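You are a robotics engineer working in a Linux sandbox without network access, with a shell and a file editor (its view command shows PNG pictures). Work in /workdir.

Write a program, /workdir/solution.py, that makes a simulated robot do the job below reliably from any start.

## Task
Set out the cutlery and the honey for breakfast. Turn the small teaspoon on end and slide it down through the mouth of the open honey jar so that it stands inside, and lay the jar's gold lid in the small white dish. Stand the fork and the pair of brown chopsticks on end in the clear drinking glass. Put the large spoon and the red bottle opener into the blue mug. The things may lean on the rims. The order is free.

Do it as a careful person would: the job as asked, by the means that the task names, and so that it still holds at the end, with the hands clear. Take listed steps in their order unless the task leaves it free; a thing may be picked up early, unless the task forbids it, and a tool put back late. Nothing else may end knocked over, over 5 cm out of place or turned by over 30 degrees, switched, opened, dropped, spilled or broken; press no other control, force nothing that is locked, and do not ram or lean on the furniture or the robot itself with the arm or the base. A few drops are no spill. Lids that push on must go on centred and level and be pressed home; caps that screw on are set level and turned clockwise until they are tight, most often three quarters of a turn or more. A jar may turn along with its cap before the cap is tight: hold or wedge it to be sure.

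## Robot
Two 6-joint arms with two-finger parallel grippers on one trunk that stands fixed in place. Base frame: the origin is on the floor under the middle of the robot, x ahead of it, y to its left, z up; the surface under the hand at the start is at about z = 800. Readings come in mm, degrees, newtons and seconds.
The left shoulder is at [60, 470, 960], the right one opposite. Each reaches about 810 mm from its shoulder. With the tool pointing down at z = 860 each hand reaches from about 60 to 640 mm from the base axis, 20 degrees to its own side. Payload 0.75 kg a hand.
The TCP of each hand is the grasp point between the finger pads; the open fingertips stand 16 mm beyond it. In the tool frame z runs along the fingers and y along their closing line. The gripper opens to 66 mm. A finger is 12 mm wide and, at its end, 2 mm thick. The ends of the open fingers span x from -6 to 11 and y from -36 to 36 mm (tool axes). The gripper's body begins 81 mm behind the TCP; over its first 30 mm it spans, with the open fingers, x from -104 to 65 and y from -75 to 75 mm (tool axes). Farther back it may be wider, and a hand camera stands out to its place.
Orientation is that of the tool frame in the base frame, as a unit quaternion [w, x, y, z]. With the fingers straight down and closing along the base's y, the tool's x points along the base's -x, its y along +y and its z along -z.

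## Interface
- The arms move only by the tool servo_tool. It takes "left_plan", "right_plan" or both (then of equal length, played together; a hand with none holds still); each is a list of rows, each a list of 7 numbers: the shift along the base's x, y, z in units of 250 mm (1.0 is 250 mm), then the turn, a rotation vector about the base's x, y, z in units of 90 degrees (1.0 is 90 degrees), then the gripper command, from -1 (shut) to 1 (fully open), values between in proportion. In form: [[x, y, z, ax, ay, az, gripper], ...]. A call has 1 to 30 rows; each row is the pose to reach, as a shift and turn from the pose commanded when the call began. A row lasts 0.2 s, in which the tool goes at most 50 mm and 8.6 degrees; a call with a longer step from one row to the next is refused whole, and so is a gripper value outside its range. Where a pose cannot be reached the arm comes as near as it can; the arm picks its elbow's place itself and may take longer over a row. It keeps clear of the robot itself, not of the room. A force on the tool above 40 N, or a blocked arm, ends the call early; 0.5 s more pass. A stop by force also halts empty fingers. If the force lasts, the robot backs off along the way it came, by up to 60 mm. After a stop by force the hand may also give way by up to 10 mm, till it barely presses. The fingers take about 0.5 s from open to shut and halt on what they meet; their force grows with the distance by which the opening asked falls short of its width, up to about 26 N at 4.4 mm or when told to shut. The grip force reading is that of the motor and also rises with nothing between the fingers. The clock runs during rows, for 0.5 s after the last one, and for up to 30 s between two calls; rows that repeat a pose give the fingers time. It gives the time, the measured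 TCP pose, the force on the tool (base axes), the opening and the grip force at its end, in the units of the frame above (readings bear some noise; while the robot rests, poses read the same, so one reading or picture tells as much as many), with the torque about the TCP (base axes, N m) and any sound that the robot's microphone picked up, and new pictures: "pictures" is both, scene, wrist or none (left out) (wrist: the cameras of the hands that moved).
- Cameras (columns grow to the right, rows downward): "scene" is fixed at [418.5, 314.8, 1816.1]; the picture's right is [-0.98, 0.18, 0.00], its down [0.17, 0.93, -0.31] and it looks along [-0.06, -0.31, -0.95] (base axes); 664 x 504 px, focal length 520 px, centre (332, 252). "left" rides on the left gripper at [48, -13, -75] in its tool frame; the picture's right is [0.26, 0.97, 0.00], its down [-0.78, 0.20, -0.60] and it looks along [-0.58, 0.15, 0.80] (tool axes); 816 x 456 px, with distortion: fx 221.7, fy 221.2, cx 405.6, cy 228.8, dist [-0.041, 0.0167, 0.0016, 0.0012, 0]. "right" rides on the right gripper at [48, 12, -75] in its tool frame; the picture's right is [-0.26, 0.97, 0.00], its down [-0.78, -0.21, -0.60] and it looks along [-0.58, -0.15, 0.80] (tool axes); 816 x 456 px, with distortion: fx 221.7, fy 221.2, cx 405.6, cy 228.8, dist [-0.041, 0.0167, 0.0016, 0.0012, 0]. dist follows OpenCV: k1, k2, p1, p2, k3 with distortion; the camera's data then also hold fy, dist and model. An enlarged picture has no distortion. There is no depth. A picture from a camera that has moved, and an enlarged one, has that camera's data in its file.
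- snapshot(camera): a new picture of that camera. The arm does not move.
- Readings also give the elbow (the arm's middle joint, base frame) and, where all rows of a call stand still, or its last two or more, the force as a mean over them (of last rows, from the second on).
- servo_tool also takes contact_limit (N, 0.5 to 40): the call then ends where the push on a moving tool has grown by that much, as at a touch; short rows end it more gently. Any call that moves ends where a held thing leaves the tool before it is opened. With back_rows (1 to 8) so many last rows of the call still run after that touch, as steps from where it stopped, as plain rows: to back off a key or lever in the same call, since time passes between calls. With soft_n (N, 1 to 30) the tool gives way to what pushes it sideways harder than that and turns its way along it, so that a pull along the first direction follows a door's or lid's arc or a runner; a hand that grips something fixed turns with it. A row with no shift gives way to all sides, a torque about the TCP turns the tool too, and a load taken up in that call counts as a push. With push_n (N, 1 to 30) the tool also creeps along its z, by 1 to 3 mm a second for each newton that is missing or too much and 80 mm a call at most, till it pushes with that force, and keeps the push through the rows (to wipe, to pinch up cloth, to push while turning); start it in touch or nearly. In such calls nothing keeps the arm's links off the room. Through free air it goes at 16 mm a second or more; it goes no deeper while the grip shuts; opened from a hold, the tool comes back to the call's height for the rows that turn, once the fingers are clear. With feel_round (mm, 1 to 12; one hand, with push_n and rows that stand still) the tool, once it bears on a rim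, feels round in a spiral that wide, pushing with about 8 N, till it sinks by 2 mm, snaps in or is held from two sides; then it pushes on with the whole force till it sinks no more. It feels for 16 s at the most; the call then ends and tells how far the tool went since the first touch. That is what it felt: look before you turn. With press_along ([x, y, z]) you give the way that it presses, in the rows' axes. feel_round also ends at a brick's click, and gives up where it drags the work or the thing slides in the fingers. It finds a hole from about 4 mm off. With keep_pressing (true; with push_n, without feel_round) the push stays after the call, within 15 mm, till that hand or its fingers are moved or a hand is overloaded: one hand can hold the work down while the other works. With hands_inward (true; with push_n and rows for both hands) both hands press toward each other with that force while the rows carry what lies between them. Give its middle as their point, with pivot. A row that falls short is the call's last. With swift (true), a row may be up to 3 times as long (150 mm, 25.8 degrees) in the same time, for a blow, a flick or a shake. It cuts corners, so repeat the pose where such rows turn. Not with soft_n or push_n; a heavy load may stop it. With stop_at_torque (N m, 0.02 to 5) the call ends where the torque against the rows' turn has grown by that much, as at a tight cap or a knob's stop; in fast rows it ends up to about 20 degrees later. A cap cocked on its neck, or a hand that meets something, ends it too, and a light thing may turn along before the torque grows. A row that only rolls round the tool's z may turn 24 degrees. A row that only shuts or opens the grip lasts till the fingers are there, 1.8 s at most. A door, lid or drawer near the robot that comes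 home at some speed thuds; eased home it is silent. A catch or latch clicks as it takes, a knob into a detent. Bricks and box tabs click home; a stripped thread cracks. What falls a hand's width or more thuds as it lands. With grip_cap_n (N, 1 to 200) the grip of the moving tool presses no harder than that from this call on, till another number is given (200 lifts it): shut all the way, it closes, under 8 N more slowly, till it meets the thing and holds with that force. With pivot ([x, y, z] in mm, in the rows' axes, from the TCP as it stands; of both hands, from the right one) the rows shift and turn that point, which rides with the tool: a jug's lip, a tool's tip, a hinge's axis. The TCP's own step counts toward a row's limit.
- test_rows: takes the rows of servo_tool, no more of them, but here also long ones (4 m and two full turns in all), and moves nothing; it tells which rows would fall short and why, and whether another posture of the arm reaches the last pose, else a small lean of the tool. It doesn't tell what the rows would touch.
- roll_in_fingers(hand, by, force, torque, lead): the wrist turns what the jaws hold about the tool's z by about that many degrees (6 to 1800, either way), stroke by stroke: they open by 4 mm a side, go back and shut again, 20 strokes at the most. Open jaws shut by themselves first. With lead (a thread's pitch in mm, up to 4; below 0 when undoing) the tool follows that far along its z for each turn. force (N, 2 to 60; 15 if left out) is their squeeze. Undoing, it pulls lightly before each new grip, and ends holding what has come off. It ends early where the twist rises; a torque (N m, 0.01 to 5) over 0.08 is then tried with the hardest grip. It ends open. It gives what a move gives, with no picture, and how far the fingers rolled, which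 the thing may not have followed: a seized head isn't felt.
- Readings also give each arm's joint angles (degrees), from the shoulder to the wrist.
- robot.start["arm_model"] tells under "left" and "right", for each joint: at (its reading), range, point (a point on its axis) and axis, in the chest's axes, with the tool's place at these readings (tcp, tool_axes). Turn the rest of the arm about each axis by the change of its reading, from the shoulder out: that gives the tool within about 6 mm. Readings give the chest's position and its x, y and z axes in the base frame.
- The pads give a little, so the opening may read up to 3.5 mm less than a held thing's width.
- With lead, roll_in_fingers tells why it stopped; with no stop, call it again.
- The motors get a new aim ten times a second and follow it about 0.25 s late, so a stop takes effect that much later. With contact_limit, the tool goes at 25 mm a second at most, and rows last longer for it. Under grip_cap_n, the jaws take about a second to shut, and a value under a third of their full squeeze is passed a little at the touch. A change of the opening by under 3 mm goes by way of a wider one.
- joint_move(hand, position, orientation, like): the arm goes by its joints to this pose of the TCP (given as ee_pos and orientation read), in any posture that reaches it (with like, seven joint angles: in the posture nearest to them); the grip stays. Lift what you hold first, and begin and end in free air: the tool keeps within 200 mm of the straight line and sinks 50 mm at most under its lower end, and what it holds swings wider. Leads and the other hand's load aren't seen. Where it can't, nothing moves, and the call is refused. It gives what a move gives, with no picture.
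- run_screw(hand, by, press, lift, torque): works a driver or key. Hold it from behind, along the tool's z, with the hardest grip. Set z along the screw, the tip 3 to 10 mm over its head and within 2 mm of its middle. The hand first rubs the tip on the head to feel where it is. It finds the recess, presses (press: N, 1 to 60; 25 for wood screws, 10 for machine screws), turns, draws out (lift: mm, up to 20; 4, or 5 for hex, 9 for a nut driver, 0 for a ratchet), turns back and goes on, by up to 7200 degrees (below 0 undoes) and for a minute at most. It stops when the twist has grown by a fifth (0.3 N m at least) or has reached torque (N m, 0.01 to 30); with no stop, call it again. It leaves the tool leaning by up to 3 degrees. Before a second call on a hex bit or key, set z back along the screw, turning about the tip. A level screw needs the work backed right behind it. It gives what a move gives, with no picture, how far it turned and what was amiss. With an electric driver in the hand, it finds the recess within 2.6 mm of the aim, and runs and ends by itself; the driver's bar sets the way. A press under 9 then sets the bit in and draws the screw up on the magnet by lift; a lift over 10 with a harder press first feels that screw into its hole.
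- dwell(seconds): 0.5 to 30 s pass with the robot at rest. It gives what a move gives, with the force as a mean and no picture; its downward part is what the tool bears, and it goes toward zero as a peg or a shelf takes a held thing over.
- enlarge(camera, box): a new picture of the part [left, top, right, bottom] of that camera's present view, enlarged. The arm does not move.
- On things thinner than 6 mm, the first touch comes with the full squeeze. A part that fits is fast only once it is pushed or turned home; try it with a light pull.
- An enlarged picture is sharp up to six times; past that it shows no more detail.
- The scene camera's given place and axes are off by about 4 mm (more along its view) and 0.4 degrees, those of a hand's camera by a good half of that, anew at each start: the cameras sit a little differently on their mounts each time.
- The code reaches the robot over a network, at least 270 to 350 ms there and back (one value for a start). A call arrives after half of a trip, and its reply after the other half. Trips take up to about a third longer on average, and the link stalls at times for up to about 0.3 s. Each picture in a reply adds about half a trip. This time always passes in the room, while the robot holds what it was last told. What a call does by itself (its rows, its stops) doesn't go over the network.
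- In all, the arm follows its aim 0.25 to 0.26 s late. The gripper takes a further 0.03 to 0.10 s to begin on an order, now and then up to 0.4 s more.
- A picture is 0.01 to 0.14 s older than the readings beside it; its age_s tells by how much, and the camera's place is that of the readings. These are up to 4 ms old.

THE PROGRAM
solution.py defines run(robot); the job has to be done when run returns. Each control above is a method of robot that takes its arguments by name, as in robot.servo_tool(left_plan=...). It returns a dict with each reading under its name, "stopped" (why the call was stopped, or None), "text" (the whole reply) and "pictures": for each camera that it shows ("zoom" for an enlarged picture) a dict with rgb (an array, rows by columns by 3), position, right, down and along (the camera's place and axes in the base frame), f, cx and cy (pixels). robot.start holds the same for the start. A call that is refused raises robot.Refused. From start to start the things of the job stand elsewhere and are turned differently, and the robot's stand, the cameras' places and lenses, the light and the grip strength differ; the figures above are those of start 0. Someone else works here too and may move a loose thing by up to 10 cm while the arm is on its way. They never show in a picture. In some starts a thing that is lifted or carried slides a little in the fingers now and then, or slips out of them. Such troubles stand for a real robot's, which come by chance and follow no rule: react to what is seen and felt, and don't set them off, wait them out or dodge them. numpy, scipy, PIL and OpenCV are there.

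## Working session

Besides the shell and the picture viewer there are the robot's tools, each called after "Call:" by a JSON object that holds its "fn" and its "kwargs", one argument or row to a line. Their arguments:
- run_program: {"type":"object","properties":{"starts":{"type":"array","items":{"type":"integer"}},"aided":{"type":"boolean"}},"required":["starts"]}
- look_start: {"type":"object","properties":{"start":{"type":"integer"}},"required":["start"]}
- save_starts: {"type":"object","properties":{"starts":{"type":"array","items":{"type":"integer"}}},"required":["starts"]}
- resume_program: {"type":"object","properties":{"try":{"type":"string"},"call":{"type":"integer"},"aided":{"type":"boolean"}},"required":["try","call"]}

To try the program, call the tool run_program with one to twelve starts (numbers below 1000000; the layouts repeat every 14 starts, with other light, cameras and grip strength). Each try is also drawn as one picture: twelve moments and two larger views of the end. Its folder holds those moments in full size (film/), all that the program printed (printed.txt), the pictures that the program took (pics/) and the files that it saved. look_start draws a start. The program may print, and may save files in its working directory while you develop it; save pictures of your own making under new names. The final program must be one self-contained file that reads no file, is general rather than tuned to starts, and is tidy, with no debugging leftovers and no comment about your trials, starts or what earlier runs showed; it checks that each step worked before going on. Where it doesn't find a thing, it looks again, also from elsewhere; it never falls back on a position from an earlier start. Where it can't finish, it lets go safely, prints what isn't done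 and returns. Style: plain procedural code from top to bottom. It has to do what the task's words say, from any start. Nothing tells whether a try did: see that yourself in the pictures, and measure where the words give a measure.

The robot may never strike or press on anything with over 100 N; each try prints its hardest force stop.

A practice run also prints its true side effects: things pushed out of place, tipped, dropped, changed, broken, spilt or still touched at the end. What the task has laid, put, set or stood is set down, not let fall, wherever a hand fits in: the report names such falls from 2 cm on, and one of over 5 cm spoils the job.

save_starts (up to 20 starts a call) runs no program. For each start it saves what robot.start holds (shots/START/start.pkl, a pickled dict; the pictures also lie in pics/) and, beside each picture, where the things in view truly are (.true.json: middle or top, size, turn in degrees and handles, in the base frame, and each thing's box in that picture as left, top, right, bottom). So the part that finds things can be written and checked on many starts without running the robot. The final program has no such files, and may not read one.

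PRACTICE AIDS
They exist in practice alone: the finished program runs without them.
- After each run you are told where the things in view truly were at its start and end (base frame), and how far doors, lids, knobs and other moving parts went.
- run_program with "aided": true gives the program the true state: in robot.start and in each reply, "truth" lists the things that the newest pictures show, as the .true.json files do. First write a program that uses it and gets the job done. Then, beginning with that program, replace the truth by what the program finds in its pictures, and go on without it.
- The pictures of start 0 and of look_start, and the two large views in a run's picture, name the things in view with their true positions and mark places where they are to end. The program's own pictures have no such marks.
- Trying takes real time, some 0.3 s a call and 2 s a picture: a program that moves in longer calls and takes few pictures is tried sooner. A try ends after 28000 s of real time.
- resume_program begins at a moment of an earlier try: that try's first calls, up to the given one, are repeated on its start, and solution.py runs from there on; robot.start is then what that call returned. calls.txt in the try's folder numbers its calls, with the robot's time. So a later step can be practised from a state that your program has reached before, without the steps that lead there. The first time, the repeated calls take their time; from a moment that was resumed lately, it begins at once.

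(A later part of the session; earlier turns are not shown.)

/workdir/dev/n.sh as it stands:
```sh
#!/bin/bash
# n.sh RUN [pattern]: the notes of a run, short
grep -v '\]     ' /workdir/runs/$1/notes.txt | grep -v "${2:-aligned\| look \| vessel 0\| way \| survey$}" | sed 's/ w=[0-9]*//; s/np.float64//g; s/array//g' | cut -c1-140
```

Call:
{"fn": "run_program", "kwargs": {
  "starts": [16,31,18,19,20,21,22,23],
  "aided": true
}}

```text
start 16: the program ran to its end; ended at 709 s after 312 calls; force stops 0; side effects: none; picture: runs/010_start16/film.png
truly, at the start (base frame, mm): teaspoon middle [500.0, -136.0, 807.0], turned 79.0 degrees; honey jar top [596.0, -60.0, 804.0], turned 61.0 degrees; fork middle [480.0, 170.0, 811.0], turned -90.0 degrees; tumbler top [579.0, 87.0, 812.0], turned -94.0 degrees; chopsticks middle [375.0, 136.0, 804.0], turned 80.0 degrees; bottle opener middle [375.0, -194.0, 812.0], turned 79.0 degrees; spoon middle [532.0, -284.0, 809.0], turned -1.0 degrees; lid middle [410.0, 300.0, 807.0], turned -90.0 degrees; dip dish middle [560.0, 270.0, 815.0], turned -90.0 degrees; tumbler middle [579.0, 87.0, 846.0], turned -94.0 degrees; honey jar middle [596.0, -60.0, 848.0], turned 61.0 degrees; mug middle [637.0, -192.0, 847.0], turned -8.0 degrees
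truly, at the end (base frame, mm): teaspoon middle [608.0, -59.0, 870.0], turned 177.0 degrees; fork middle [610.0, 92.0, 890.0], turned -171.0 degrees; tumbler top [579.0, 87.0, 812.0], turned -94.0 degrees; chopsticks middle [573.0, 36.0, 911.0], turned 82.0 degrees; bottle opener middle [625.0, -188.0, 870.0], turned 158.0 degrees; mug top [619.0, -190.0, 807.0], turned -8.0 degrees; spoon middle [645.0, -207.0, 882.0], turned -19.0 degrees; lid middle [560.0, 271.0, 817.0], turned -89.0 degrees; dip dish middle [560.0, 270.0, 815.0], turned -89.0 degrees
truly, parts that move: kitchen scale tare button slides from 0 (shut) to 2 (open) mm: -0 at the start, -0 to -0 on the way, -0 at the end; kettle switch turns from 0 (shut) to 14 (open) degrees: 0 at the start, 0 to 0 on the way, 0 at the end; carton flap turns from 0 (shut) to 170 (open) degrees: 0 at the start, 0 to 0 on the way, 0 at the end; front dust tab turns from 0 (shut) to 150 (open) degrees: -0 at the start, -0 to -0 on the way, -0 at the end
Done: everything is in its place.

start 31: the program ran to its end; ended at 613 s after 287 calls; force stops 0; side effects: none; picture: runs/010_start31/film.png
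truly, at the start (base frame, mm): teaspoon middle [430.0, 0.0, 807.0], turned -90.0 degrees; honey jar top [509.0, 34.0, 804.0], turned -4.0 degrees; fork middle [425.0, 192.0, 811.0], turned 94.0 degrees; tumbler top [509.0, 135.0, 812.0], turned -167.0 degrees; chopsticks middle [340.0, 166.0, 804.0], turned 87.0 degrees; bottle opener middle [360.0, -54.0, 812.0], turned 77.0 degrees; mug top [654.0, -96.0, 807.0], turned 69.0 degrees; spoon middle [551.0, -265.0, 809.0], turned -128.0 degrees; lid middle [360.0, 350.0, 807.0], turned -90.0 degrees; dip dish middle [487.0, 423.0, 815.0], turned 83.0 degrees; tumbler middle [509.0, 135.0, 846.0], turned -167.0 degrees; honey jar middle [509.0, 34.0, 848.0], turned -4.0 degrees; mug middle [660.0, -79.0, 847.0], turned 69.0 degrees
truly, at the end (base frame, mm): teaspoon middle [509.0, 46.0, 870.0], turned -100.0 degrees; honey jar top [509.0, 34.0, 804.0], turned -4.0 degrees; fork middle [539.0, 131.0, 889.0], turned 1.0 degrees; tumbler top [509.0, 135.0, 812.0], turned -166.0 degrees; chopsticks middle [548.0, 144.0, 907.0], turned -177.0 degrees; bottle opener middle [658.0, -90.0, 870.0], turned -170.0 degrees; mug top [654.0, -96.0, 807.0], turned 69.0 degrees; spoon middle [684.0, -97.0, 881.0], turned 15.0 degrees; lid middle [487.0, 421.0, 818.0], turned -74.0 degrees; dip dish middle [487.0, 421.0, 815.0], turned 84.0 degrees
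truly, parts that move: kitchen scale tare button slides from 0 (shut) to 2 (open) mm: -0 at the start, -0 to -0 on the way, -0 at the end; carton flap turns from 0 (shut) to 170 (open) degrees: 0 at the start, 0 to 0 on the way, 0 at the end; kettle switch turns from 0 (shut) to 14 (open) degrees: 0 at the start, 0 to 0 on the way, 0 at the end; front dust tab turns from 0 (shut) to 150 (open) degrees: -0 at the start, -0 to -0 on the way, -0 at the end
Done: everything is in its place.

start 18: the program ran to its end; ended at 1067 s after 435 calls; force stops 0; side effects: none; picture: runs/010_start18/film.png
truly, at the start (base frame, mm): teaspoon middle [340.0, -41.0, 807.0], turned -11.0 degrees; honey jar top [551.0, -64.0, 804.0], turned 134.0 degrees; fork middle [384.0, 125.0, 811.0], turned -91.0 degrees; tumbler top [467.0, 53.0, 812.0], turned -65.0 degrees; chopsticks middle [310.0, 129.0, 804.0], turned -85.0 degrees; bottle opener middle [315.0, -167.0, 812.0], turned 110.0 degrees; mug top [594.0, -219.0, 807.0], turned -46.0 degrees; spoon middle [412.0, -226.0, 809.0], turned 91.0 degrees; lid middle [310.0, 300.0, 807.0], turned -90.0 degrees; dip dish middle [460.0, 270.0, 815.0], turned -90.0 degrees; tumbler middle [467.0, 53.0, 846.0], turned -65.0 degrees; honey jar middle [551.0, -64.0, 848.0], turned 134.0 degrees; large folded baking paper sheet middle [582.0, 325.0, 800.0]
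truly, at the end (base frame, mm): teaspoon middle [556.0, -53.0, 870.0], turned -101.0 degrees; honey jar top [551.0, -64.0, 804.0], turned 134.0 degrees; fork middle [498.0, 47.0, 890.0], turned 169.0 degrees; tumbler top [467.0, 53.0, 812.0], turned -65.0 degrees; chopsticks middle [507.0, 58.0, 905.0], turned -173.0 degrees; bottle opener middle [611.0, -221.0, 876.0], turned -177.0 degrees; mug top [594.0, -219.0, 807.0], turned -46.0 degrees; spoon middle [614.0, -237.0, 883.0], turned 142.0 degrees; lid middle [460.0, 269.0, 818.0], turned -72.0 degrees; dip dish middle [460.0, 270.0, 815.0], turned -90.0 degrees; large folded baking paper sheet middle [582.0, 325.0, 800.0]
truly, parts that move: kettle switch turns from 0 (shut) to 14 (open) degrees: 0 at the start, 0 to 0 on the way, 0 at the end; kitchen scale tare button slides from 0 (shut) to 2 (open) mm: -0 at the start, -0 to -0 on the way, -0 at the end; carton flap turns from 0 (shut) to 170 (open) degrees: 0 at the start, 0 to 0 on the way, 0 at the end; front dust tab turns from 0 (shut) to 150 (open) degrees: -0 at the start, -0 to -0 on the way, -0 at the end
Not done: teaspoon into the jar.

start 19: the program ran to its end; ended at 626 s after 284 calls; force stops 0; side effects: none; picture: runs/010_start19/film.png
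truly, at the start (base frame, mm): teaspoon middle [398.0, -81.0, 807.0], turned -11.0 degrees; honey jar top [645.0, -62.0, 804.0], turned -145.0 degrees; fork middle [411.0, 145.0, 811.0], turned 88.0 degrees; tumbler top [515.0, 54.0, 812.0], turned -81.0 degrees; chopsticks middle [344.0, 96.0, 804.0], turned -85.0 degrees; bottle opener middle [348.0, -205.0, 812.0], turned 136.0 degrees; mug top [530.0, -170.0, 807.0], turned 0.0 degrees; spoon middle [552.0, -304.0, 809.0], turned 42.0 degrees; lid middle [360.0, 300.0, 807.0], turned -90.0 degrees; dip dish middle [493.0, 212.0, 815.0], turned -100.0 degrees; mug middle [548.0, -170.0, 847.0], turned 0.0 degrees; tumbler middle [515.0, 54.0, 846.0], turned -81.0 degrees
truly, at the end (base frame, mm): teaspoon middle [650.0, -50.0, 871.0], turned -120.0 degrees; honey jar top [645.0, -62.0, 804.0], turned -145.0 degrees; fork middle [508.0, 24.0, 890.0], turned 77.0 degrees; tumbler top [515.0, 54.0, 812.0], turned -80.0 degrees; chopsticks middle [559.0, 59.0, 907.0], turned -176.0 degrees; bottle opener middle [536.0, -166.0, 870.0], turned 168.0 degrees; mug top [530.0, -170.0, 807.0], turned 0.0 degrees; spoon middle [558.0, -182.0, 881.0], turned -3.0 degrees; lid middle [495.0, 210.0, 818.0], turned -91.0 degrees; dip dish middle [493.0, 211.0, 815.0], turned -100.0 degrees
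truly, parts that move: kitchen scale tare button slides from 0 (shut) to 2 (open) mm: -0 at the start, -0 to -0 on the way, -0 at the end; carton flap turns from 0 (shut) to 170 (open) degrees: 0 at the start, 0 to 0 on the way, 0 at the end; front dust tab turns from 0 (shut) to 150 (open) degrees: -0 at the start, -0 to -0 on the way, -0 at the end
Done: everything is in its place.

start 20: the program ran to its end; ended at 620 s after 280 calls; force stops 0; side effects: none; picture: runs/010_start20/film.png
truly, at the start (base frame, mm): teaspoon middle [372.0, -68.0, 807.0], turned 72.0 degrees; honey jar top [600.0, -49.0, 804.0], turned 74.0 degrees; fork middle [386.0, 144.0, 811.0], turned 91.0 degrees; tumbler top [470.0, 80.0, 812.0], turned -90.0 degrees; chopsticks middle [283.0, 112.0, 804.0], turned -94.0 degrees; bottle opener middle [258.0, -169.0, 812.0], turned -91.0 degrees; mug top [494.0, -282.0, 807.0], turned 56.0 degrees; spoon middle [361.0, -270.0, 809.0], turned 58.0 degrees; lid middle [310.0, 300.0, 807.0], turned -90.0 degrees; dip dish middle [426.0, 315.0, 815.0], turned 168.0 degrees; tumbler middle [470.0, 80.0, 846.0], turned -90.0 degrees; mug middle [504.0, -267.0, 847.0], turned 56.0 degrees; honey jar middle [600.0, -49.0, 848.0], turned 74.0 degrees
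truly, at the end (base frame, mm): teaspoon middle [612.0, -44.0, 871.0], turned -178.0 degrees; honey jar top [600.0, -49.0, 804.0], turned 74.0 degrees; fork middle [500.0, 74.0, 889.0], turned -3.0 degrees; tumbler top [471.0, 80.0, 812.0], turned -90.0 degrees; chopsticks middle [511.0, 90.0, 906.0], turned -177.0 degrees; bottle opener middle [494.0, -276.0, 870.0], turned -128.0 degrees; mug top [494.0, -282.0, 807.0], turned 56.0 degrees; spoon middle [518.0, -264.0, 882.0], turned 58.0 degrees; lid middle [428.0, 315.0, 818.0], turned -75.0 degrees; dip dish middle [426.0, 315.0, 815.0], turned 168.0 degrees; mug middle [504.0, -267.0, 847.0], turned 56.0 degrees; large folded baking paper sheet middle [582.0, 325.0, 800.0]
truly, parts that move: kitchen scale tare button slides from 0 (shut) to 2 (open) mm: -0 at the start, -0 to -0 on the way, -0 at the end; carton flap turns from 0 (shut) to 170 (open) degrees: 0 at the start, 0 to 0 on the way, 0 at the end; front dust tab turns from 0 (shut) to 150 (open) degrees: -0 at the start, -0 to -0 on the way, -0 at the end; kettle switch turns from 0 (shut) to 14 (open) degrees: 0 at the start, 0 to 0 on the way, 0 at the end
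Done: everything is in its place.

start 21: the program ran to its end; ended at 554 s after 260 calls; force stops 0; side effects: none; picture: runs/010_start21/film.png
truly, at the start (base frame, mm): teaspoon middle [430.0, 0.0, 807.0], turned -90.0 degrees; honey jar top [522.0, -14.0, 804.0], turned 67.0 degrees; fork middle [430.0, 220.0, 811.0], turned -90.0 degrees; tumbler top [527.0, 143.0, 812.0], turned 9.0 degrees; chopsticks middle [374.0, 151.0, 804.0], turned -87.0 degrees; bottle opener middle [404.0, -156.0, 812.0], turned 32.0 degrees; spoon middle [371.0, -252.0, 809.0], turned 178.0 degrees; lid middle [360.0, 350.0, 807.0], turned -90.0 degrees; dip dish middle [490.0, 398.0, 815.0], turned 128.0 degrees; tumbler middle [527.0, 143.0, 846.0], turned 9.0 degrees; honey jar middle [522.0, -14.0, 848.0], turned 67.0 degrees; mug middle [563.0, -224.0, 847.0], turned 173.0 degrees
truly, at the end (base frame, mm): teaspoon middle [534.0, -15.0, 870.0], turned -165.0 degrees; honey jar top [522.0, -14.0, 804.0], turned 67.0 degrees; fork middle [559.0, 145.0, 891.0], turned 179.0 degrees; tumbler top [527.0, 143.0, 812.0], turned 9.0 degrees; chopsticks middle [565.0, 153.0, 905.0], turned -170.0 degrees; bottle opener middle [581.0, -222.0, 870.0], turned -110.0 degrees; mug top [581.0, -226.0, 807.0], turned 173.0 degrees; spoon middle [605.0, -201.0, 887.0], turned 61.0 degrees; lid middle [489.0, 397.0, 818.0], turned -77.0 degrees; dip dish middle [490.0, 398.0, 815.0], turned 128.0 degrees
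truly, parts that move: kitchen scale tare button slides from 0 (shut) to 2 (open) mm: -0 at the start, -0 to -0 on the way, -0 at the end; front dust tab turns from 0 (shut) to 150 (open) degrees: -0 at the start, -0 to -0 on the way, -0 at the end; carton flap turns from 0 (shut) to 170 (open) degrees: 0 at the start, 0 to 0 on the way, 0 at the end; kettle switch turns from 0 (shut) to 14 (open) degrees: 0 at the start, 0 to 0 on the way, 0 at the end
Done: everything is in its place.

start 22: the program ran to its end; ended at 580 s after 263 calls; force stops 0; side effects: none; picture: runs/010_start22/film.png
truly, at the start (base frame, mm): teaspoon middle [442.0, -117.0, 807.0], turned 48.0 degrees; honey jar top [555.0, -66.0, 804.0], turned -82.0 degrees; fork middle [380.0, 120.0, 811.0], turned -90.0 degrees; tumbler top [450.0, 65.0, 812.0], turned 99.0 degrees; chopsticks middle [290.0, 32.0, 804.0], turned 117.0 degrees; bottle opener middle [309.0, -313.0, 812.0], turned -82.0 degrees; mug top [547.0, -294.0, 807.0], turned -156.0 degrees; spoon middle [380.0, -320.0, 809.0], turned -90.0 degrees; lid middle [310.0, 250.0, 807.0], turned -90.0 degrees; dip dish middle [426.0, 300.0, 815.0], turned -80.0 degrees; tumbler middle [450.0, 65.0, 846.0], turned 99.0 degrees; mug middle [531.0, -301.0, 847.0], turned -156.0 degrees; honey jar middle [555.0, -66.0, 848.0], turned -82.0 degrees
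truly, at the end (base frame, mm): teaspoon middle [566.0, -67.0, 870.0], turned -178.0 degrees; fork middle [482.0, 64.0, 890.0], turned -179.0 degrees; tumbler top [450.0, 65.0, 812.0], turned 99.0 degrees; chopsticks middle [428.0, 26.0, 907.0], turned 63.0 degrees; bottle opener middle [544.0, -285.0, 871.0], turned -132.0 degrees; mug top [547.0, -294.0, 807.0], turned -156.0 degrees; spoon middle [571.0, -309.0, 880.0], turned -40.0 degrees; lid middle [426.0, 299.0, 818.0], turned -76.0 degrees; dip dish middle [426.0, 300.0, 815.0], turned -80.0 degrees; mug middle [531.0, -301.0, 847.0], turned -156.0 degrees
truly, parts that move: kitchen scale tare button slides from 0 (shut) to 2 (open) mm: -0 at the start, -0 to -0 on the way, -0 at the end; kettle switch turns from 0 (shut) to 14 (open) degrees: 0 at the start, 0 to 0 on the way, 0 at the end; carton flap turns from 0 (shut) to 170 (open) degrees: 0 at the start, 0 to 0 on the way, 0 at the end; front dust tab turns from 0 (shut) to 150 (open) degrees: -0 at the start, -0 to -0 on the way, -0 at the end
Done: everything is in its place.

start 23: the program ran to its end; ended at 675 s after 297 calls; force stops 0; side effects: none; picture: runs/010_start23/film.png
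truly, at the start (base frame, mm): teaspoon middle [423.0, -106.0, 807.0], turned -167.0 degrees; honey jar top [603.0, -101.0, 804.0], turned 89.0 degrees; fork middle [393.0, 138.0, 811.0], turned -88.0 degrees; tumbler top [470.0, 30.0, 812.0], turned -90.0 degrees; chopsticks middle [300.0, 48.0, 804.0], turned 84.0 degrees; bottle opener middle [282.0, -153.0, 812.0], turned 69.0 degrees; mug top [586.0, -237.0, 807.0], turned -123.0 degrees; spoon middle [423.0, -329.0, 809.0], turned -75.0 degrees; lid middle [310.0, 250.0, 807.0], turned -90.0 degrees; dip dish middle [443.0, 301.0, 815.0], turned 93.0 degrees; tumbler middle [470.0, 30.0, 846.0], turned -90.0 degrees; mug middle [576.0, -252.0, 847.0], turned -123.0 degrees; honey jar middle [603.0, -101.0, 848.0], turned 89.0 degrees
truly, at the end (base frame, mm): teaspoon middle [554.0, -34.0, 826.0], turned -94.0 degrees; honey jar top [603.0, -101.0, 804.0], turned 89.0 degrees; fork middle [503.0, 29.0, 890.0], turned 169.0 degrees; tumbler top [472.0, 36.0, 812.0], turned -89.0 degrees; chopsticks middle [449.0, -5.0, 909.0], turned 60.0 degrees; bottle opener middle [592.0, -231.0, 870.0], turned 172.0 degrees; mug top [586.0, -237.0, 807.0], turned -123.0 degrees; spoon middle [612.0, -254.0, 882.0], turned -15.0 degrees; lid middle [443.0, 299.0, 818.0], turned -75.0 degrees; dip dish middle [443.0, 301.0, 815.0], turned 93.0 degrees; mug middle [576.0, -252.0, 847.0], turned -123.0 degrees
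truly, parts that move: kitchen scale tare button slides from 0 (shut) to 2 (open) mm: -0 at the start, -0 to -0 on the way, -0 at the end; kettle switch turns from 0 (shut) to 14 (open) degrees: 0 at the start, 0 to 0 on the way, 0 at the end; carton flap turns from 0 (shut) to 170 (open) degrees: 0 at the start, 0 to 0 on the way, 0 at the end; front dust tab turns from 0 (shut) to 150 (open) degrees: -0 at the start, -0 to -0 on the way, -0 at the end
Not done: teaspoon into the jar.
```

```bash
cd /workdir; for s in 16 31 18 19 20 21 22 23; do tail -1 runs/010_start$s/notes.txt; done; dev/n.sh 010_start23 | grep -v 'lid\|lifted' | sed -n '1,200p' | awk '/teaspoon/{f=1} f' | head -24;  echo ...; dev/n.sh 010_start23 | tail -12; echo; dev/n.sh 010_start18 | grep -v 'lid\|lifted' | awk '/teaspoon/{f=1} f' | head -24
```

```text
[312 t=707 w=1270]  spent joint 2/3s enlar 92/172s servo 172/695s snaps 46/100s cpu 164 MB 476
[287 t=611 w=1145]  spent joint 2/3s enlar 84/157s servo 156/606s snaps 45/93s cpu 151 MB 479
[435 t=1066 w=1900]  spent joint 2/4s enlar 176/374s servo 188/882s snaps 69/148s cpu 359 MB 486
[284 t=624 w=1165]  spent joint 2/4s enlar 84/162s servo 154/622s snaps 44/96s cpu 152 MB 488
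[280 t=618 w=1150]  spent joint 2/3s enlar 86/167s servo 148/605s snaps 44/98s cpu 154 MB 479
[260 t=552 w=1061]  spent joint 2/3s enlar 78/144s servo 138/543s snaps 42/86s cpu 142 MB 474
[263 t=578 w=1073]  spent joint 2/4s enlar 78/147s servo 141/550s snaps 42/91s cpu 140 MB 474
[297 t=662 w=1276]  spent joint 2/3s enlar 97/191s servo 155/661s snaps 43/92s cpu 180 MB 474
[70 t=164]  teaspoon {'end': 1, 'x': 27, 'tilt': -3, 'roll': 180, 'bank': 0, 'hand': 'right'} cost 3.2
[83 t=200]  teaspoon {'end': 1, 'x': 18, 'tilt': -3, 'roll': 180, 'bank': 0, 'hand': 'right'} cost 2.2
[94 t=230]  shut 7.8 9.4 [-0.3  0.8  0.5]
[97 t=232]  stopped servo_tool stopped in row 21 (right hand): the held thing left the tool; the commanded pose is now the measured one
[102 t=251]  survey teas[ -2.9  -2.2 -19. ]
[102 t=251]  teaspoon no plan {'end': 1, 'x': 70.0, 'tilt': -12, 'roll': 180, 'bank': 19, 'hand': 'right'} (([379.4, -15. , 800. ]), (-30.00
[110 t=279]  shut 1.3 6.1 [ 1.  -1.2 -0.3]
[116 t=290]  survey teas[ -2.3  -2.7 -19. ]
[116 t=290]  bottle opener {'end': 1, 'x': 20, 'tilt': 6, 'roll': 0, 'bank': 0, 'hand': 'right'} cost 1.1
[127 t=319]  shut 20.6 22.2 [ 0.1 -0.4 -0.7]
[134 t=332]  in hand 0.33 0.34 20.6 [0.1 1.8 1.1] [1.4 1.3 0.9] err[-1.4 -3.9 -0.6]
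[141 t=342]  in hand 0.22 0.22 20.6 [ 0.8  0.1 -1.2] [ 1.2 -1.1  1.2] err[-2.6 -2.7  1.9]
[141 t=342]  foot [-16.   -3.2  75.9]
[149 t=356]  in vessel bottle opener 0.32 err[-3.1 -3.5 -1. ]
[154 t=369]  survey teas[ -2.3  -2.5 -19. ]
[154 t=369]  large spoon {'end': -1, 'x': 114, 'tilt': 14, 'roll': 180, 'bank': 0, 'hand': 'right'} cost 4.0
[165 t=405]  shut 3.8 6.8 [-0.8 -1.8 -0.1]
[172 t=417]  in hand 0.27 0.27 3.8 [2.4 1.4 1.6] [-1.8 -1.9 -1.9] err[-2.9 -3.1 -1.8]
[179 t=428]  in hand 0.25 0.25 3.8 [ 0.6 -0.9  0.3] [-4.7 -1.2 -0.5] err[-2.9 -3.1 -2.1]
[179 t=428]  foot [ -3.3 -20.1  74. ]
[187 t=442]  in vessel large spoon 0.21 err[-6.8  1.1  3.1]
[192 t=455]  survey teas[ -2.3  -2.5 -19. ]
[192 t=455]  fork {'end': 1, 'x': 84, 'tilt': 14, 'roll': 0, 'bank': 0, 'hand': 'left'} cost 0.4
[203 t=480]  shut 7.1 6.9 [-2.2  1.6  0.2]
...
[270 t=628]  in hand 0.26 0.26 11.0 [1.5 0.2 1.5] [ 0.4 -0.5  0.9] err[-3.  -1.6 -2.6]
[275 t=635]  in hand 0.29 0.29 10.9 [-2.8 -0.1  0.8] [ 1.1  1.1 -0.2] err[-4.1 -2.9  0.6]
[275 t=635]  foot [-6.6 22.9 73.9]
[283 t=649]  in vessel chopsticks 0.20 err[-1.9  1.2 -1.1]
[288 t=662]  survey teas[ -2.1   0.4 -19. ]
[288 t=662]  teaspoon no plan None False
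[291 t=662]  survey teas[ -2.1   0.4 -19. ]
[291 t=662]  teaspoon no plan None False
[294 t=662]  survey teas[ -2.1   0.4 -19. ]
[294 t=662]  teaspoon no plan None False
[297 t=662]  survey teas[ -2.1   0.3 -19. ]
[297 t=662]  spent joint 2/3s enlar 97/191s servo 155/661s snaps 43/92s cpu 180 MB 474

[71 t=171]  teaspoon {'end': 1, 'x': 27, 'tilt': 14, 'roll': 180, 'bank': 0, 'hand': 'right'} cost 0.8
[82 t=203]  shut 7.5 9.0 [ 0.2 -0.1  0.2]
[90 t=219]  in hand 0.31 0.31 7.4 [-2.5 -0.8 -0.3] [ 0.6  1.5 -0.9] err[1.  6.4 1.3]
[99 t=233]  in hand 0.24 0.24 7.4 [ 0.4  0.4 -1. ] [ 0.2 -1.7  0.5] err[1.6 6.8 2.3]
[99 t=233]  foot [-2.4 -1.  76.4]
[107 t=248]  in vessel teaspoon 0.10 err[1.3 8.7 3.9]
[116 t=278]  in vessel teaspoon 0.15 err[1.1 8.1 4. ]
[132 t=321]  survey teas[ 40.3 120.3 -63. ]
[132 t=321]  teaspoon no plan None False
[151 t=378]  survey teas[150.4 254.4 -63. ]
[151 t=378]  teaspoon no plan None False
[167 t=420]  survey teas[-51.1 272.1 -63. ]
[167 t=420]  bottle opener {'end': 1, 'x': 30, 'tilt': 14, 'roll': 0, 'bank': 0, 'hand': 'right'} cost 0.5
[178 t=442]  shut 21.5 23.6 [-2.5  0.3  1.1]
[185 t=454]  in hand 0.34 0.35 21.5 [-3.5  0.5  0.3] [1.6 3.7 0.3] err[4.7 4.9 1.3]
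[192 t=465]  in hand 0.25 0.25 21.5 [-1.   0.5  0.6] [ 0.9 -0.2  0.8] err[5.3 5.5 0.8]
[192 t=465]  foot [ -5.3 -11.7  72.3]
[200 t=480]  in vessel bottle opener 0.29 err[3.5 7.9 0. ]
[221 t=553]  survey teas[131.9 168.  -63. ]
[221 t=553]  large spoon {'end': 1, 'x': 72, 'tilt': 14, 'roll': 0, 'bank': 0, 'hand': 'right'} cost 4.5
[233 t=584]  shut 8.4 9.8 [-1.8 -0.5  1.9]
[240 t=597]  in hand 0.31 0.32 8.4 [-0.2 -0.3  1.5] [ 2.9 -1.  -0.2] err[3.9 6.9 1.2]
[247 t=608]  in hand 0.25 0.25 8.4 [-2.1  0.4  0. ] [ 1.2  0.6 -0.6] err[ 2.7  7.3 -0.9]
[247 t=608]  foot [-22.2  11.6  72.2]
```

View /workdir/runs/010_start23/film.png

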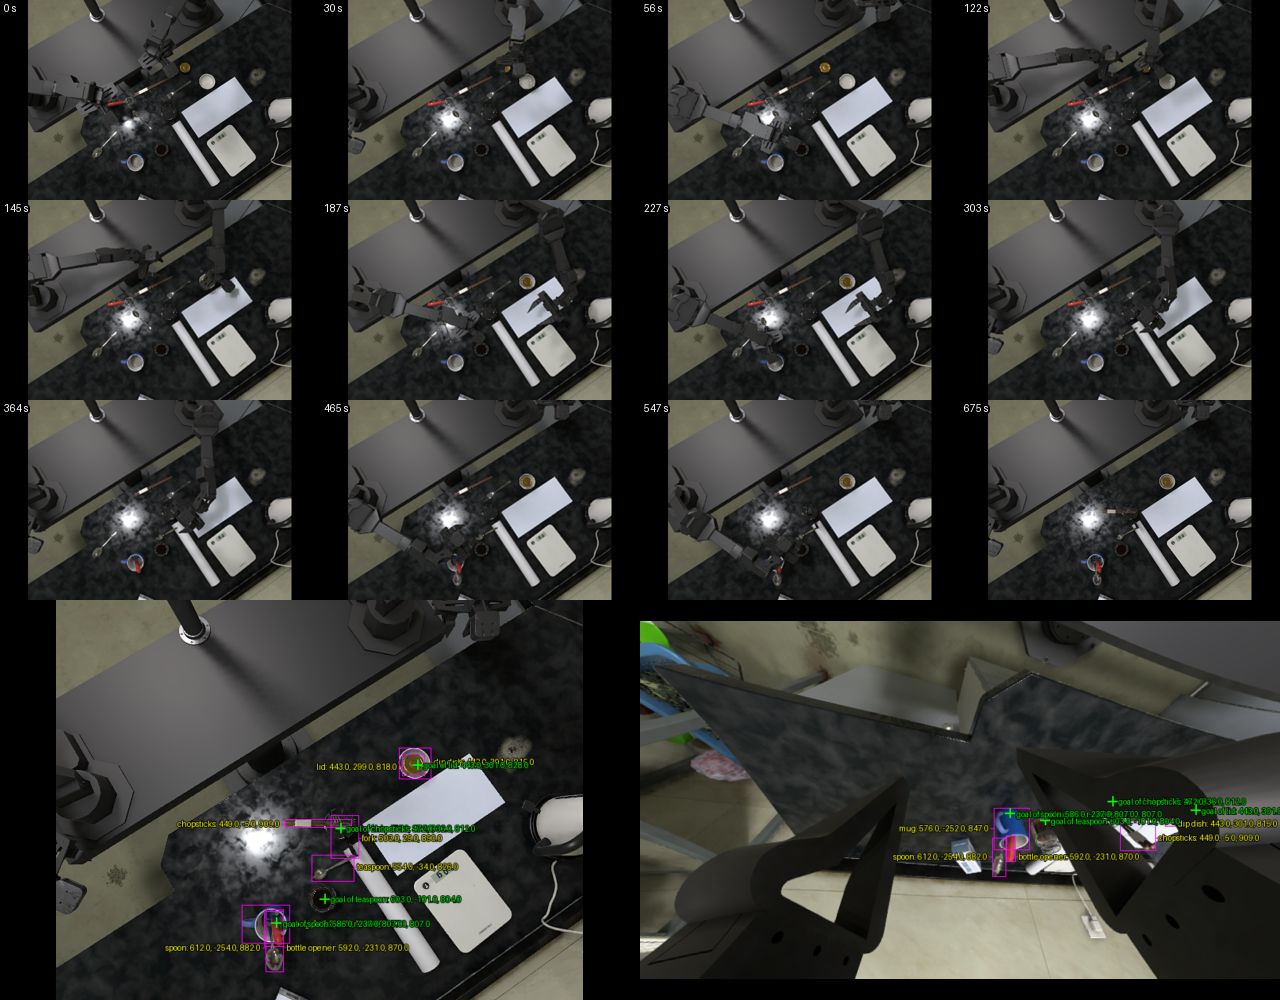

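```bash
cd /workdir && wc -l src/*.py && cat src/10_base.py src/20_calib.py
```

```text
  258 src/10_base.py
  125 src/20_calib.py
  176 src/30_shapes.py
  138 src/40_find.py
  241 src/50_space.py
  183 src/60_plan.py
  140 src/70_look.py
  302 src/90_main.py
 1563 total
"""Set out the cutlery and the honey for breakfast.

Lengths are in mm and angles in degrees. A pose is a 4 x 4 matrix; most helpers also take stacks of them.
"""
import cv2
import numpy as np
from numpy.linalg import inv, norm
from scipy.spatial.distance import cdist
from scipy.spatial.transform import Rotation

TABLE = 800.0
UP = np.array([0.0, 0.0, 1.0])
HANDS = ("left", "right")
OTHER = {"left": "right", "right": "left"}
SIDE = {"left": -1.0, "right": 1.0}

# What the program has learnt so far: the last readings, the calibration, the things' poses.
state = {}
random = np.random.default_rng(0)


# ---------------------------------------------------------------- geometry

def unit(v):
    return np.asarray(v, float) / (norm(v, axis=-1, keepdims=True) + 1e-9)


def heading(degrees):
    a = np.radians(degrees)
    return np.stack([np.cos(a), np.sin(a), 0 * a], -1)


def bearing(v):
    return np.degrees(np.arctan2(v[..., 1], v[..., 0]))


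def angle_between(a, b):
    return np.degrees(np.arccos(np.clip(np.sum(unit(a) * unit(b), -1), -1, 1)))


def shift(vector):
    pose = np.tile(np.eye(4), np.shape(vector)[:-1] + (1, 1))
    pose[..., :3, 3] = vector
    return pose


def turn(vector):
    """The pose that turns by a rotation vector."""
    pose = shift(np.zeros(np.shape(vector)))
    pose[..., :3, :3] = Rotation.from_rotvec(np.radians(vector).reshape(-1, 3)).as_matrix().reshape(pose.shape[:-2] + (3, 3))
    return pose


def spin(axis, degrees):
    """The pose that turns about the x, y or z axis."""
    i, j = {"x": (1, 2), "y": (2, 0), "z": (0, 1)}[axis]
    a = np.radians(degrees)
    pose = np.tile(np.eye(4), np.shape(a) + (1, 1))
    pose[..., i, i] = pose[..., j, j] = np.cos(a)
    pose[..., j, i], pose[..., i, j] = np.sin(a), -np.sin(a)
    return pose


def nudge(x):
    """The pose made of a shift and a rotation vector, six numbers in all."""
    return shift(x[..., :3]) @ turn(x[..., 3:])


def place(pose):
    return pose[..., :3, 3]


def axes(pose):
    return pose[..., :3, :3]


def carried(pose, points):
    """Points that are given in the pose's frame, in the frame around it."""
    return np.asarray(points, float) @ np.swapaxes(axes(pose), -1, -2) + place(pose)[..., None, :]


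def turn_between(a, b):
    """Rotation vector that takes the axes of pose a to those of pose b."""
    return Rotation.from_matrix(axes(b) @ np.swapaxes(axes(a), -1, -2)).as_rotvec(degrees=True)


def options(**values):
    """All combinations of the values, as one array under each name."""
    return dict(zip(values, (grid.ravel() for grid in np.meshgrid(*values.values(), indexing="ij"))))


def search(score, spread, stages, first=1500, count=400):
    """Differential evolution round zero; score(guesses, stage) rates rows of numbers. Gives the best and its score."""
    guesses = np.vstack([0 * spread, random.normal(size=(first, len(spread))) * spread])
    for stage in stages:
        scores = score(guesses, stage)
        best = guesses[np.argsort(-scores)[:count // 10]]
        a, b, c = best[random.integers(len(best), size=(3, count))]
        guesses = np.vstack([best, a + 0.8 * random.random((count, 1)) * (b - c)
                             + 0.04 * spread * random.random((count, 1)) * random.normal(size=a.shape)])
    return best[0], scores.max()


# ---------------------------------------------------------------- arms

SHOULDER = {"left": np.array([60.0, 470.0, 960.0]), "right": np.array([60.0, -470.0, 960.0])}
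UPPER_ARM, FOREARM, HAND_LENGTH, ELBOW_BEND = 305.9, 300.0, 200.0, 11.25
FULL_OPENING = 66.0


def tool_pose(position, azimuth, tilt, roll=0.0):
    """Fingers tilted from straight down toward the azimuth; at roll 0 the camera is on the low side."""
    return shift(position) @ spin("z", azimuth) @ spin("y", 180 - np.asarray(tilt)) @ spin("z", roll)


def links(hand, q):
    """The elbow's place, the wrist's place and the tool's pose at these joint angles."""
    s = SIDE[hand]
    base = spin("z", s * q[..., 0])
    fore = base @ spin("y", q[..., 1] + q[..., 2])
    tool = fore @ spin("z", s * q[..., 3]) @ spin("y", q[..., 4]) @ spin("z", s * q[..., 5])
    elbow = SHOULDER[hand] + UPPER_ARM * (base @ spin("y", q[..., 1] + ELBOW_BEND))[..., :3, 2]
    wrist = elbow + FOREARM * fore[..., :3, 2]
    tool[..., :3, 3] = wrist + HAND_LENGTH * tool[..., :3, 2]
    return elbow, wrist, tool


def forward(hand, q):
    return links(hand, q)[2]


def inverse(hand, tool):
    """Joint angles for a pose of the tool; where it is too far, the elbow comes out straight."""
    s = SIDE[hand]
    w = place(tool) - HAND_LENGTH * tool[..., :3, 2] - SHOULDER[hand]
    bend = np.arccos(np.clip((np.sum(w * w, -1) - UPPER_ARM ** 2 - FOREARM ** 2) / (2 * UPPER_ARM * FOREARM), -1, 1))
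    lean = np.degrees(np.arctan2(norm(w[..., :2], axis=-1), w[..., 2])
                      - np.arctan2(FOREARM * np.sin(bend), UPPER_ARM + FOREARM * np.cos(bend)))
    M = spin("y", -lean - np.degrees(bend)) @ spin("z", -bearing(w)) @ tool
    return np.stack([s * bearing(w), lean - ELBOW_BEND, np.degrees(bend) + ELBOW_BEND, s * bearing(M[..., :3, 2]),
                     np.degrees(np.arccos(np.clip(M[..., 2, 2], -1, 1))), s * bearing(M[..., 2, :2] * [-1, 1])], -1)


def read_pose(hand):
    w, x, y, z = state["reply"][hand + "_orientation"]
    return shift(state["reply"][hand + "_ee_pos"]) @ turn(Rotation.from_quat([x, y, z, w]).as_rotvec(degrees=True))


def joints(hand):
    """The true joint angles."""
    return inverse(hand, read_pose(hand)) + state["errors"][hand]


def hand_pose(hand):
    """The true pose of the tool."""
    return forward(hand, joints(hand))


def opening(hand):
    return state["reply"][hand + "_opening"]


def arms_as_read():
    return {hand: (inverse(hand, read_pose(hand)), opening(hand)) for hand in HANDS}


# ---------------------------------------------------------------- cameras

def view_of(picture, camera):
    """A picture with all that is needed to place its camera, whose axes are right, down and along."""
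    view = {key: picture[key] for key in ("rgb", "f", "cx", "cy")}
    mount = shift(picture["position"])
    mount[:3, :3] = np.array([picture["right"], picture["down"], picture["along"]]).T
    return dict(view, camera=camera, fy=picture.get("fy", picture["f"]), dist=picture.get("dist"), arms=arms_as_read(),
                mount=inv(read_pose(camera)) @ mount if camera in HANDS else mount)


def camera_pose(view, errors=None):
    """The true pose of a view's camera."""
    errors, camera = errors or state["errors"], view["camera"]
    mount = view["mount"] @ nudge(errors[camera + " camera"])
    return forward(camera, view["arms"][camera][0] + errors[camera]) @ mount if camera in HANDS else mount


def project(view, points, eye=None):
    """Pixels (column, row) at which points appear."""
    eye = camera_pose(view) if eye is None else eye
    d = (np.asarray(points) - place(eye)) @ axes(eye)
    z = np.maximum(d[..., 2], 1e-3)
    x, y = np.clip(d[..., 0] / z, -2.6, 2.6), np.clip(d[..., 1] / z, -2.6, 2.6)
    if view["dist"] is not None:
        k1, k2, p1, p2, k3 = view["dist"]
        r = x * x + y * y
        g = 1 + r * (k1 + r * (k2 + r * k3))
        x, y = x * g + 2 * p1 * x * y + p2 * (r + 2 * x * x), y * g + p1 * (r + 2 * y * y) + 2 * p2 * x * y
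    return np.stack([view["cx"] - 0.5 + view["f"] * x, view["cy"] - 0.5 + view["fy"] * y], -1)


def hit_table(eye, rays):
    """Where rays, given in a camera's axes, meet the counter."""
    d = rays @ axes(eye).T
    return place(eye) + d * ((TABLE - place(eye)[2]) / np.minimum(d[..., 2], -1e-6))[..., None]


def shows(view, points, eye=None):
    """Which points lie in the view and are not hidden by the fingers of the camera's own hand."""
    eye = camera_pose(view) if eye is None else eye
    uv = project(view, points, eye)
    seen = np.all((uv >= 0) & (uv <= np.array(view["rgb"].shape[1::-1]) - 1), -1)
    if view["camera"] in HANDS:
        lens, d = place(view["mount"]), (points - place(eye)) @ axes(eye) @ axes(view["mount"]).T
        t = (12 - lens[0]) / np.minimum(d[..., 0], -1e-6)
        y, z = np.abs(lens[1] + t * d[..., 1]) - view["arms"][view["camera"]][1] / 2, lens[2] + t * d[..., 2]
        seen &= ((z > 22 - 0.45 * np.maximum(y, 0)) | ((y < -8) & (z > -45))) & (d @ view["mount"][:3, 2] > 10)
    return seen


def pick(image, uv):
    """An image's values at a 2-d array of pixels; zero outside it."""
    return cv2.remap(image, np.clip(uv, -9, 9999).astype(np.float32), None, cv2.INTER_LINEAR)


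def sample(view, points, eye=None):
    """Colours at a 2-d array of points, and which of them the view shows."""
    return pick(view["rgb"], project(view, points, eye)).astype(np.float32), shows(view, points, eye)


def plane(area, step, z=TABLE):
    """Grid of points over the area (x from, x to, y from, y to); rows follow x, columns y."""
    x, y = np.meshgrid(np.arange(area[0], area[1], step), np.arange(area[2], area[3], step), indexing="ij")
    return np.stack([x, y, np.full(x.shape, z)], -1)


def mosaic(views, points):
    """One picture of the points from several views of the same camera, and which of them it shows."""
    total, weight = np.zeros(points.shape, np.float32), np.zeros(points.shape[:2], np.float32)
    for view in views:
        colours, seen = sample(view, points)
        w = np.minimum(cv2.distanceTransform(seen.astype(np.uint8), cv2.DIST_L1, 3), 20) * (view["f"] / 1000) ** 4
        total += colours * w[..., None]
        weight += w
    return total / np.maximum(weight, 1e-9)[..., None], weight > 0


def snapshot(robot, camera):
    return view_of(robot.snapshot(camera=camera)["pictures"][camera], camera)


def close_up(robot, camera, points):
    """Enlarged picture round the points."""
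    whole = dict(state["lenses"][camera], arms=arms_as_read())
    size = np.array(whole["rgb"].shape[1::-1])
    uv = np.clip(project(whole, points).reshape(-1, 2), 0, size)
    low, high = uv.min(0), uv.max(0)
    half = np.clip(np.max((high - low) / size), 1 / 6, 1) * size / 2
    middle = np.clip((low + high) / 2, half, size - half)
    box = [int(round(v)) for v in np.r_[middle - half, middle + half]]
    return view_of(robot.enlarge(camera=camera, box=box)["pictures"]["zoom"], camera)
# ---------------------------------------------------------------- calibration
# The pattern of the counter, as the scene camera maps it, is found again in the hand cameras' pictures.
# That gives the joints' offsets and the errors of all three camera mounts.

MAP_AREA, MAP_STEP, PATCH = (200, 790, -520, 540), 1.5, 14
EXPECTED_ERRORS = {"left": [1.5, 1, 1.5, 4, 3, 3], "right": [1.5, 1, 1.5, 4, 3, 3],
                   "left camera": [1.5, 1.5, 1.5, 0.2, 0.2, 0.2], "right camera": [1.5, 1.5, 1.5, 0.2, 0.2, 0.2],
                   "scene camera": [4, 4, 6, 0.4, 0.4, 0.4]}


def pattern(colours, seen):
    """The counter's pattern at an even contrast, and where the counter is bare."""
    smooth = cv2.GaussianBlur(colours, (0, 0), 0.8)
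    grey = smooth.mean(-1)
    filled = np.where(seen, grey, np.median(grey[seen]) if seen.any() else 0)
    ground = cv2.medianBlur(np.clip(filled, 0, 255).astype(np.uint8), 31).astype(np.float32)
    odd = (grey + 8 > 1.7 * (ground + 8)) | (grey > 110) | (np.ptp(smooth, axis=-1) > 10 + 0.25 * grey) | ~seen
    bare = (cv2.dilate(odd.astype(np.uint8), np.ones((5, 5), np.uint8)) == 0).astype(np.float32)

    def blur(a, sigma):
        return cv2.GaussianBlur(a * bare, (0, 0), sigma) / (cv2.GaussianBlur(bare, (0, 0), sigma) + 1e-4)

    fine = blur(np.log(colours.mean(-1) + 8), 1.3)
    detail = fine - blur(fine, 6)
    return np.tanh(0.7 * detail / (np.sqrt(blur(detail ** 2, 6)) + 0.015)) * bare, bare


def map_counter(views):
    points = plane(MAP_AREA, MAP_STEP)
    state["map"] = {"points": points, "pattern": pattern(*mosaic(views, points))[0],
                    "view": views[0], "eye": camera_pose(views[0])}


def correlate(view, eye, reach):
    """Patches of the view, put on the map by this camera pose, and how well each fits the map round there."""
    points = state["map"]["points"]
    colours, seen = sample(view, points, eye)
    mine, bare = pattern(colours, seen & (unit(place(eye) - points)[..., 2] > 0.35))
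    known = cv2.copyMakeBorder(state["map"]["pattern"], reach, reach, reach, reach, cv2.BORDER_CONSTANT)
    usable = cv2.blur(bare, (2 * PATCH + 1, 2 * PATCH + 1), borderType=cv2.BORDER_CONSTANT) > 0.65
    step = max(7, int(np.sqrt(usable.sum() / 250)))
    cells = [(i, j) for i in range(PATCH, usable.shape[0] - PATCH, step)
             for j in range(PATCH, usable.shape[1] - PATCH, step) if usable[i, j]]
    fits = [cv2.matchTemplate(known[i - PATCH:i + PATCH + 1 + 2 * reach, j - PATCH:j + PATCH + 1 + 2 * reach],
                              mine[i - PATCH:i + PATCH + 1, j - PATCH:j + PATCH + 1], cv2.TM_CCOEFF_NORMED)
            for i, j in cells]
    return np.array([points[cell] for cell in cells]), np.array(fits)


def rough_pose(view):
    """The camera pose, within a wide range, at which most patches fit the map."""
    reach, eye = 36, camera_pose(view)
    places, fits = correlate(view, eye, reach)
    if len(places) < 10:
        return eye
    rays = carried(inv(eye), places)
    slopes = np.array([hit_table(eye @ nudge(e / 2), rays) - hit_table(eye @ nudge(-e / 2), rays) for e in np.eye(6)])
    fits = np.array([cv2.dilate(np.maximum(fit, 0) ** 3, np.ones((3, 3))) for fit in fits])

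    def score(guesses, _):
        cell = np.clip(np.rint(np.tensordot(guesses, slopes[..., :2], 1) / MAP_STEP).astype(int) + reach, 0, 2 * reach)
        return fits[np.arange(len(fits)), cell[..., 0], cell[..., 1]].mean(-1)

    return eye @ nudge(search(score, np.array([8, 8, 8, 3.5, 3.5, 3.5]), range(12), 5000, 1000)[0])


def match_to_map(view, eye, reach):
    """Pairs of rays, from this view and from the scene camera, to the same spots of the counter."""
    mine, theirs, weights = [], [], []
    for spot, fit in zip(*correlate(view, eye, reach)):
        i, j = np.unravel_index(fit.argmax(), fit.shape)
        if fit[i, j] < 0.5 or not (0 < i < 2 * reach and 0 < j < 2 * reach):
            continue
        peak = [k - reach + 0.5 * (a - c) / (a + c - 2 * b - 1e-9)
                for k, (a, b, c) in ((i, fit[i - 1:i + 2, j]), (j, fit[i, j - 1:j + 2]))]
        mine.append(spot)
        theirs.append(spot + MAP_STEP * np.r_[peak, 0])
        weights.append(min(1, (fit[i, j] - 0.3) / 0.5) * min(1, 250 / norm(spot - place(eye))))
    return {"view": view, "weights": np.array(weights)[:, None], "mine": carried(inv(eye), np.reshape(mine, (-1, 3))),
            "theirs": carried(inv(state["map"]["eye"]), np.reshape(theirs, (-1, 3)))}


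def mismatch(match, errors):
    return (hit_table(camera_pose(match["view"], errors), match["mine"])
            - hit_table(camera_pose(state["map"]["view"], errors), match["theirs"]))[:, :2]


def fit_errors(softness):
    """Fit all errors to the matches; a match that is more than softness mm off counts little."""
    names = list(EXPECTED_ERRORS)
    scale = np.concatenate([EXPECTED_ERRORS[name] for name in names])
    x = np.concatenate([state["errors"][name] for name in names])
    weights = np.vstack([match["weights"] for match in state["matches"]])

    def misses(x):
        errors = dict(zip(names, x.reshape(-1, 6)))
        return np.vstack([mismatch(match, errors) for match in state["matches"]])

    for _ in range(2):
        r = misses(x)
        J = np.stack([(misses(x + 0.01 * e) - r) / 0.01 for e in np.eye(len(x))], -1)
        step = np.zeros(len(x))
        for _ in range(10):
            w = 0.5 * weights / (1 + np.sum((r + J @ step) ** 2, -1, keepdims=True) / softness ** 2)
            A = (J * w[..., None]).reshape(-1, len(x))
            step = -np.linalg.solve(A.T @ A + np.diag(scale ** -2.0), A.T @ (r * w).ravel() + x / scale ** 2)
        x = x + step
    state["errors"] = dict(zip(names, x.reshape(-1, 6)))


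def agreeing(match):
    return int(np.sum(norm(mismatch(match, state["errors"]), axis=1) < 2))


def calibrate(scene_views, views):
    """Fit the errors to the hand cameras' views; tells for each hand how many of its views agree with the fit."""
    map_counter(scene_views)
    state["matches"] = [match_to_map(view, rough_pose(view), 6) for view in views]
    for softness in (30, 8, 3):
        fit_errors(softness)
    for reach, softness in ((8, 2.5), (4, 1.5)):
        map_counter(scene_views)
        state["matches"] = [match_to_map(view, camera_pose(view), reach) for view in views]
        fit_errors(softness)
    return {hand: sum(agreeing(m) >= 30 for m in state["matches"] if m["view"]["camera"] == hand) for hand in HANDS}
```

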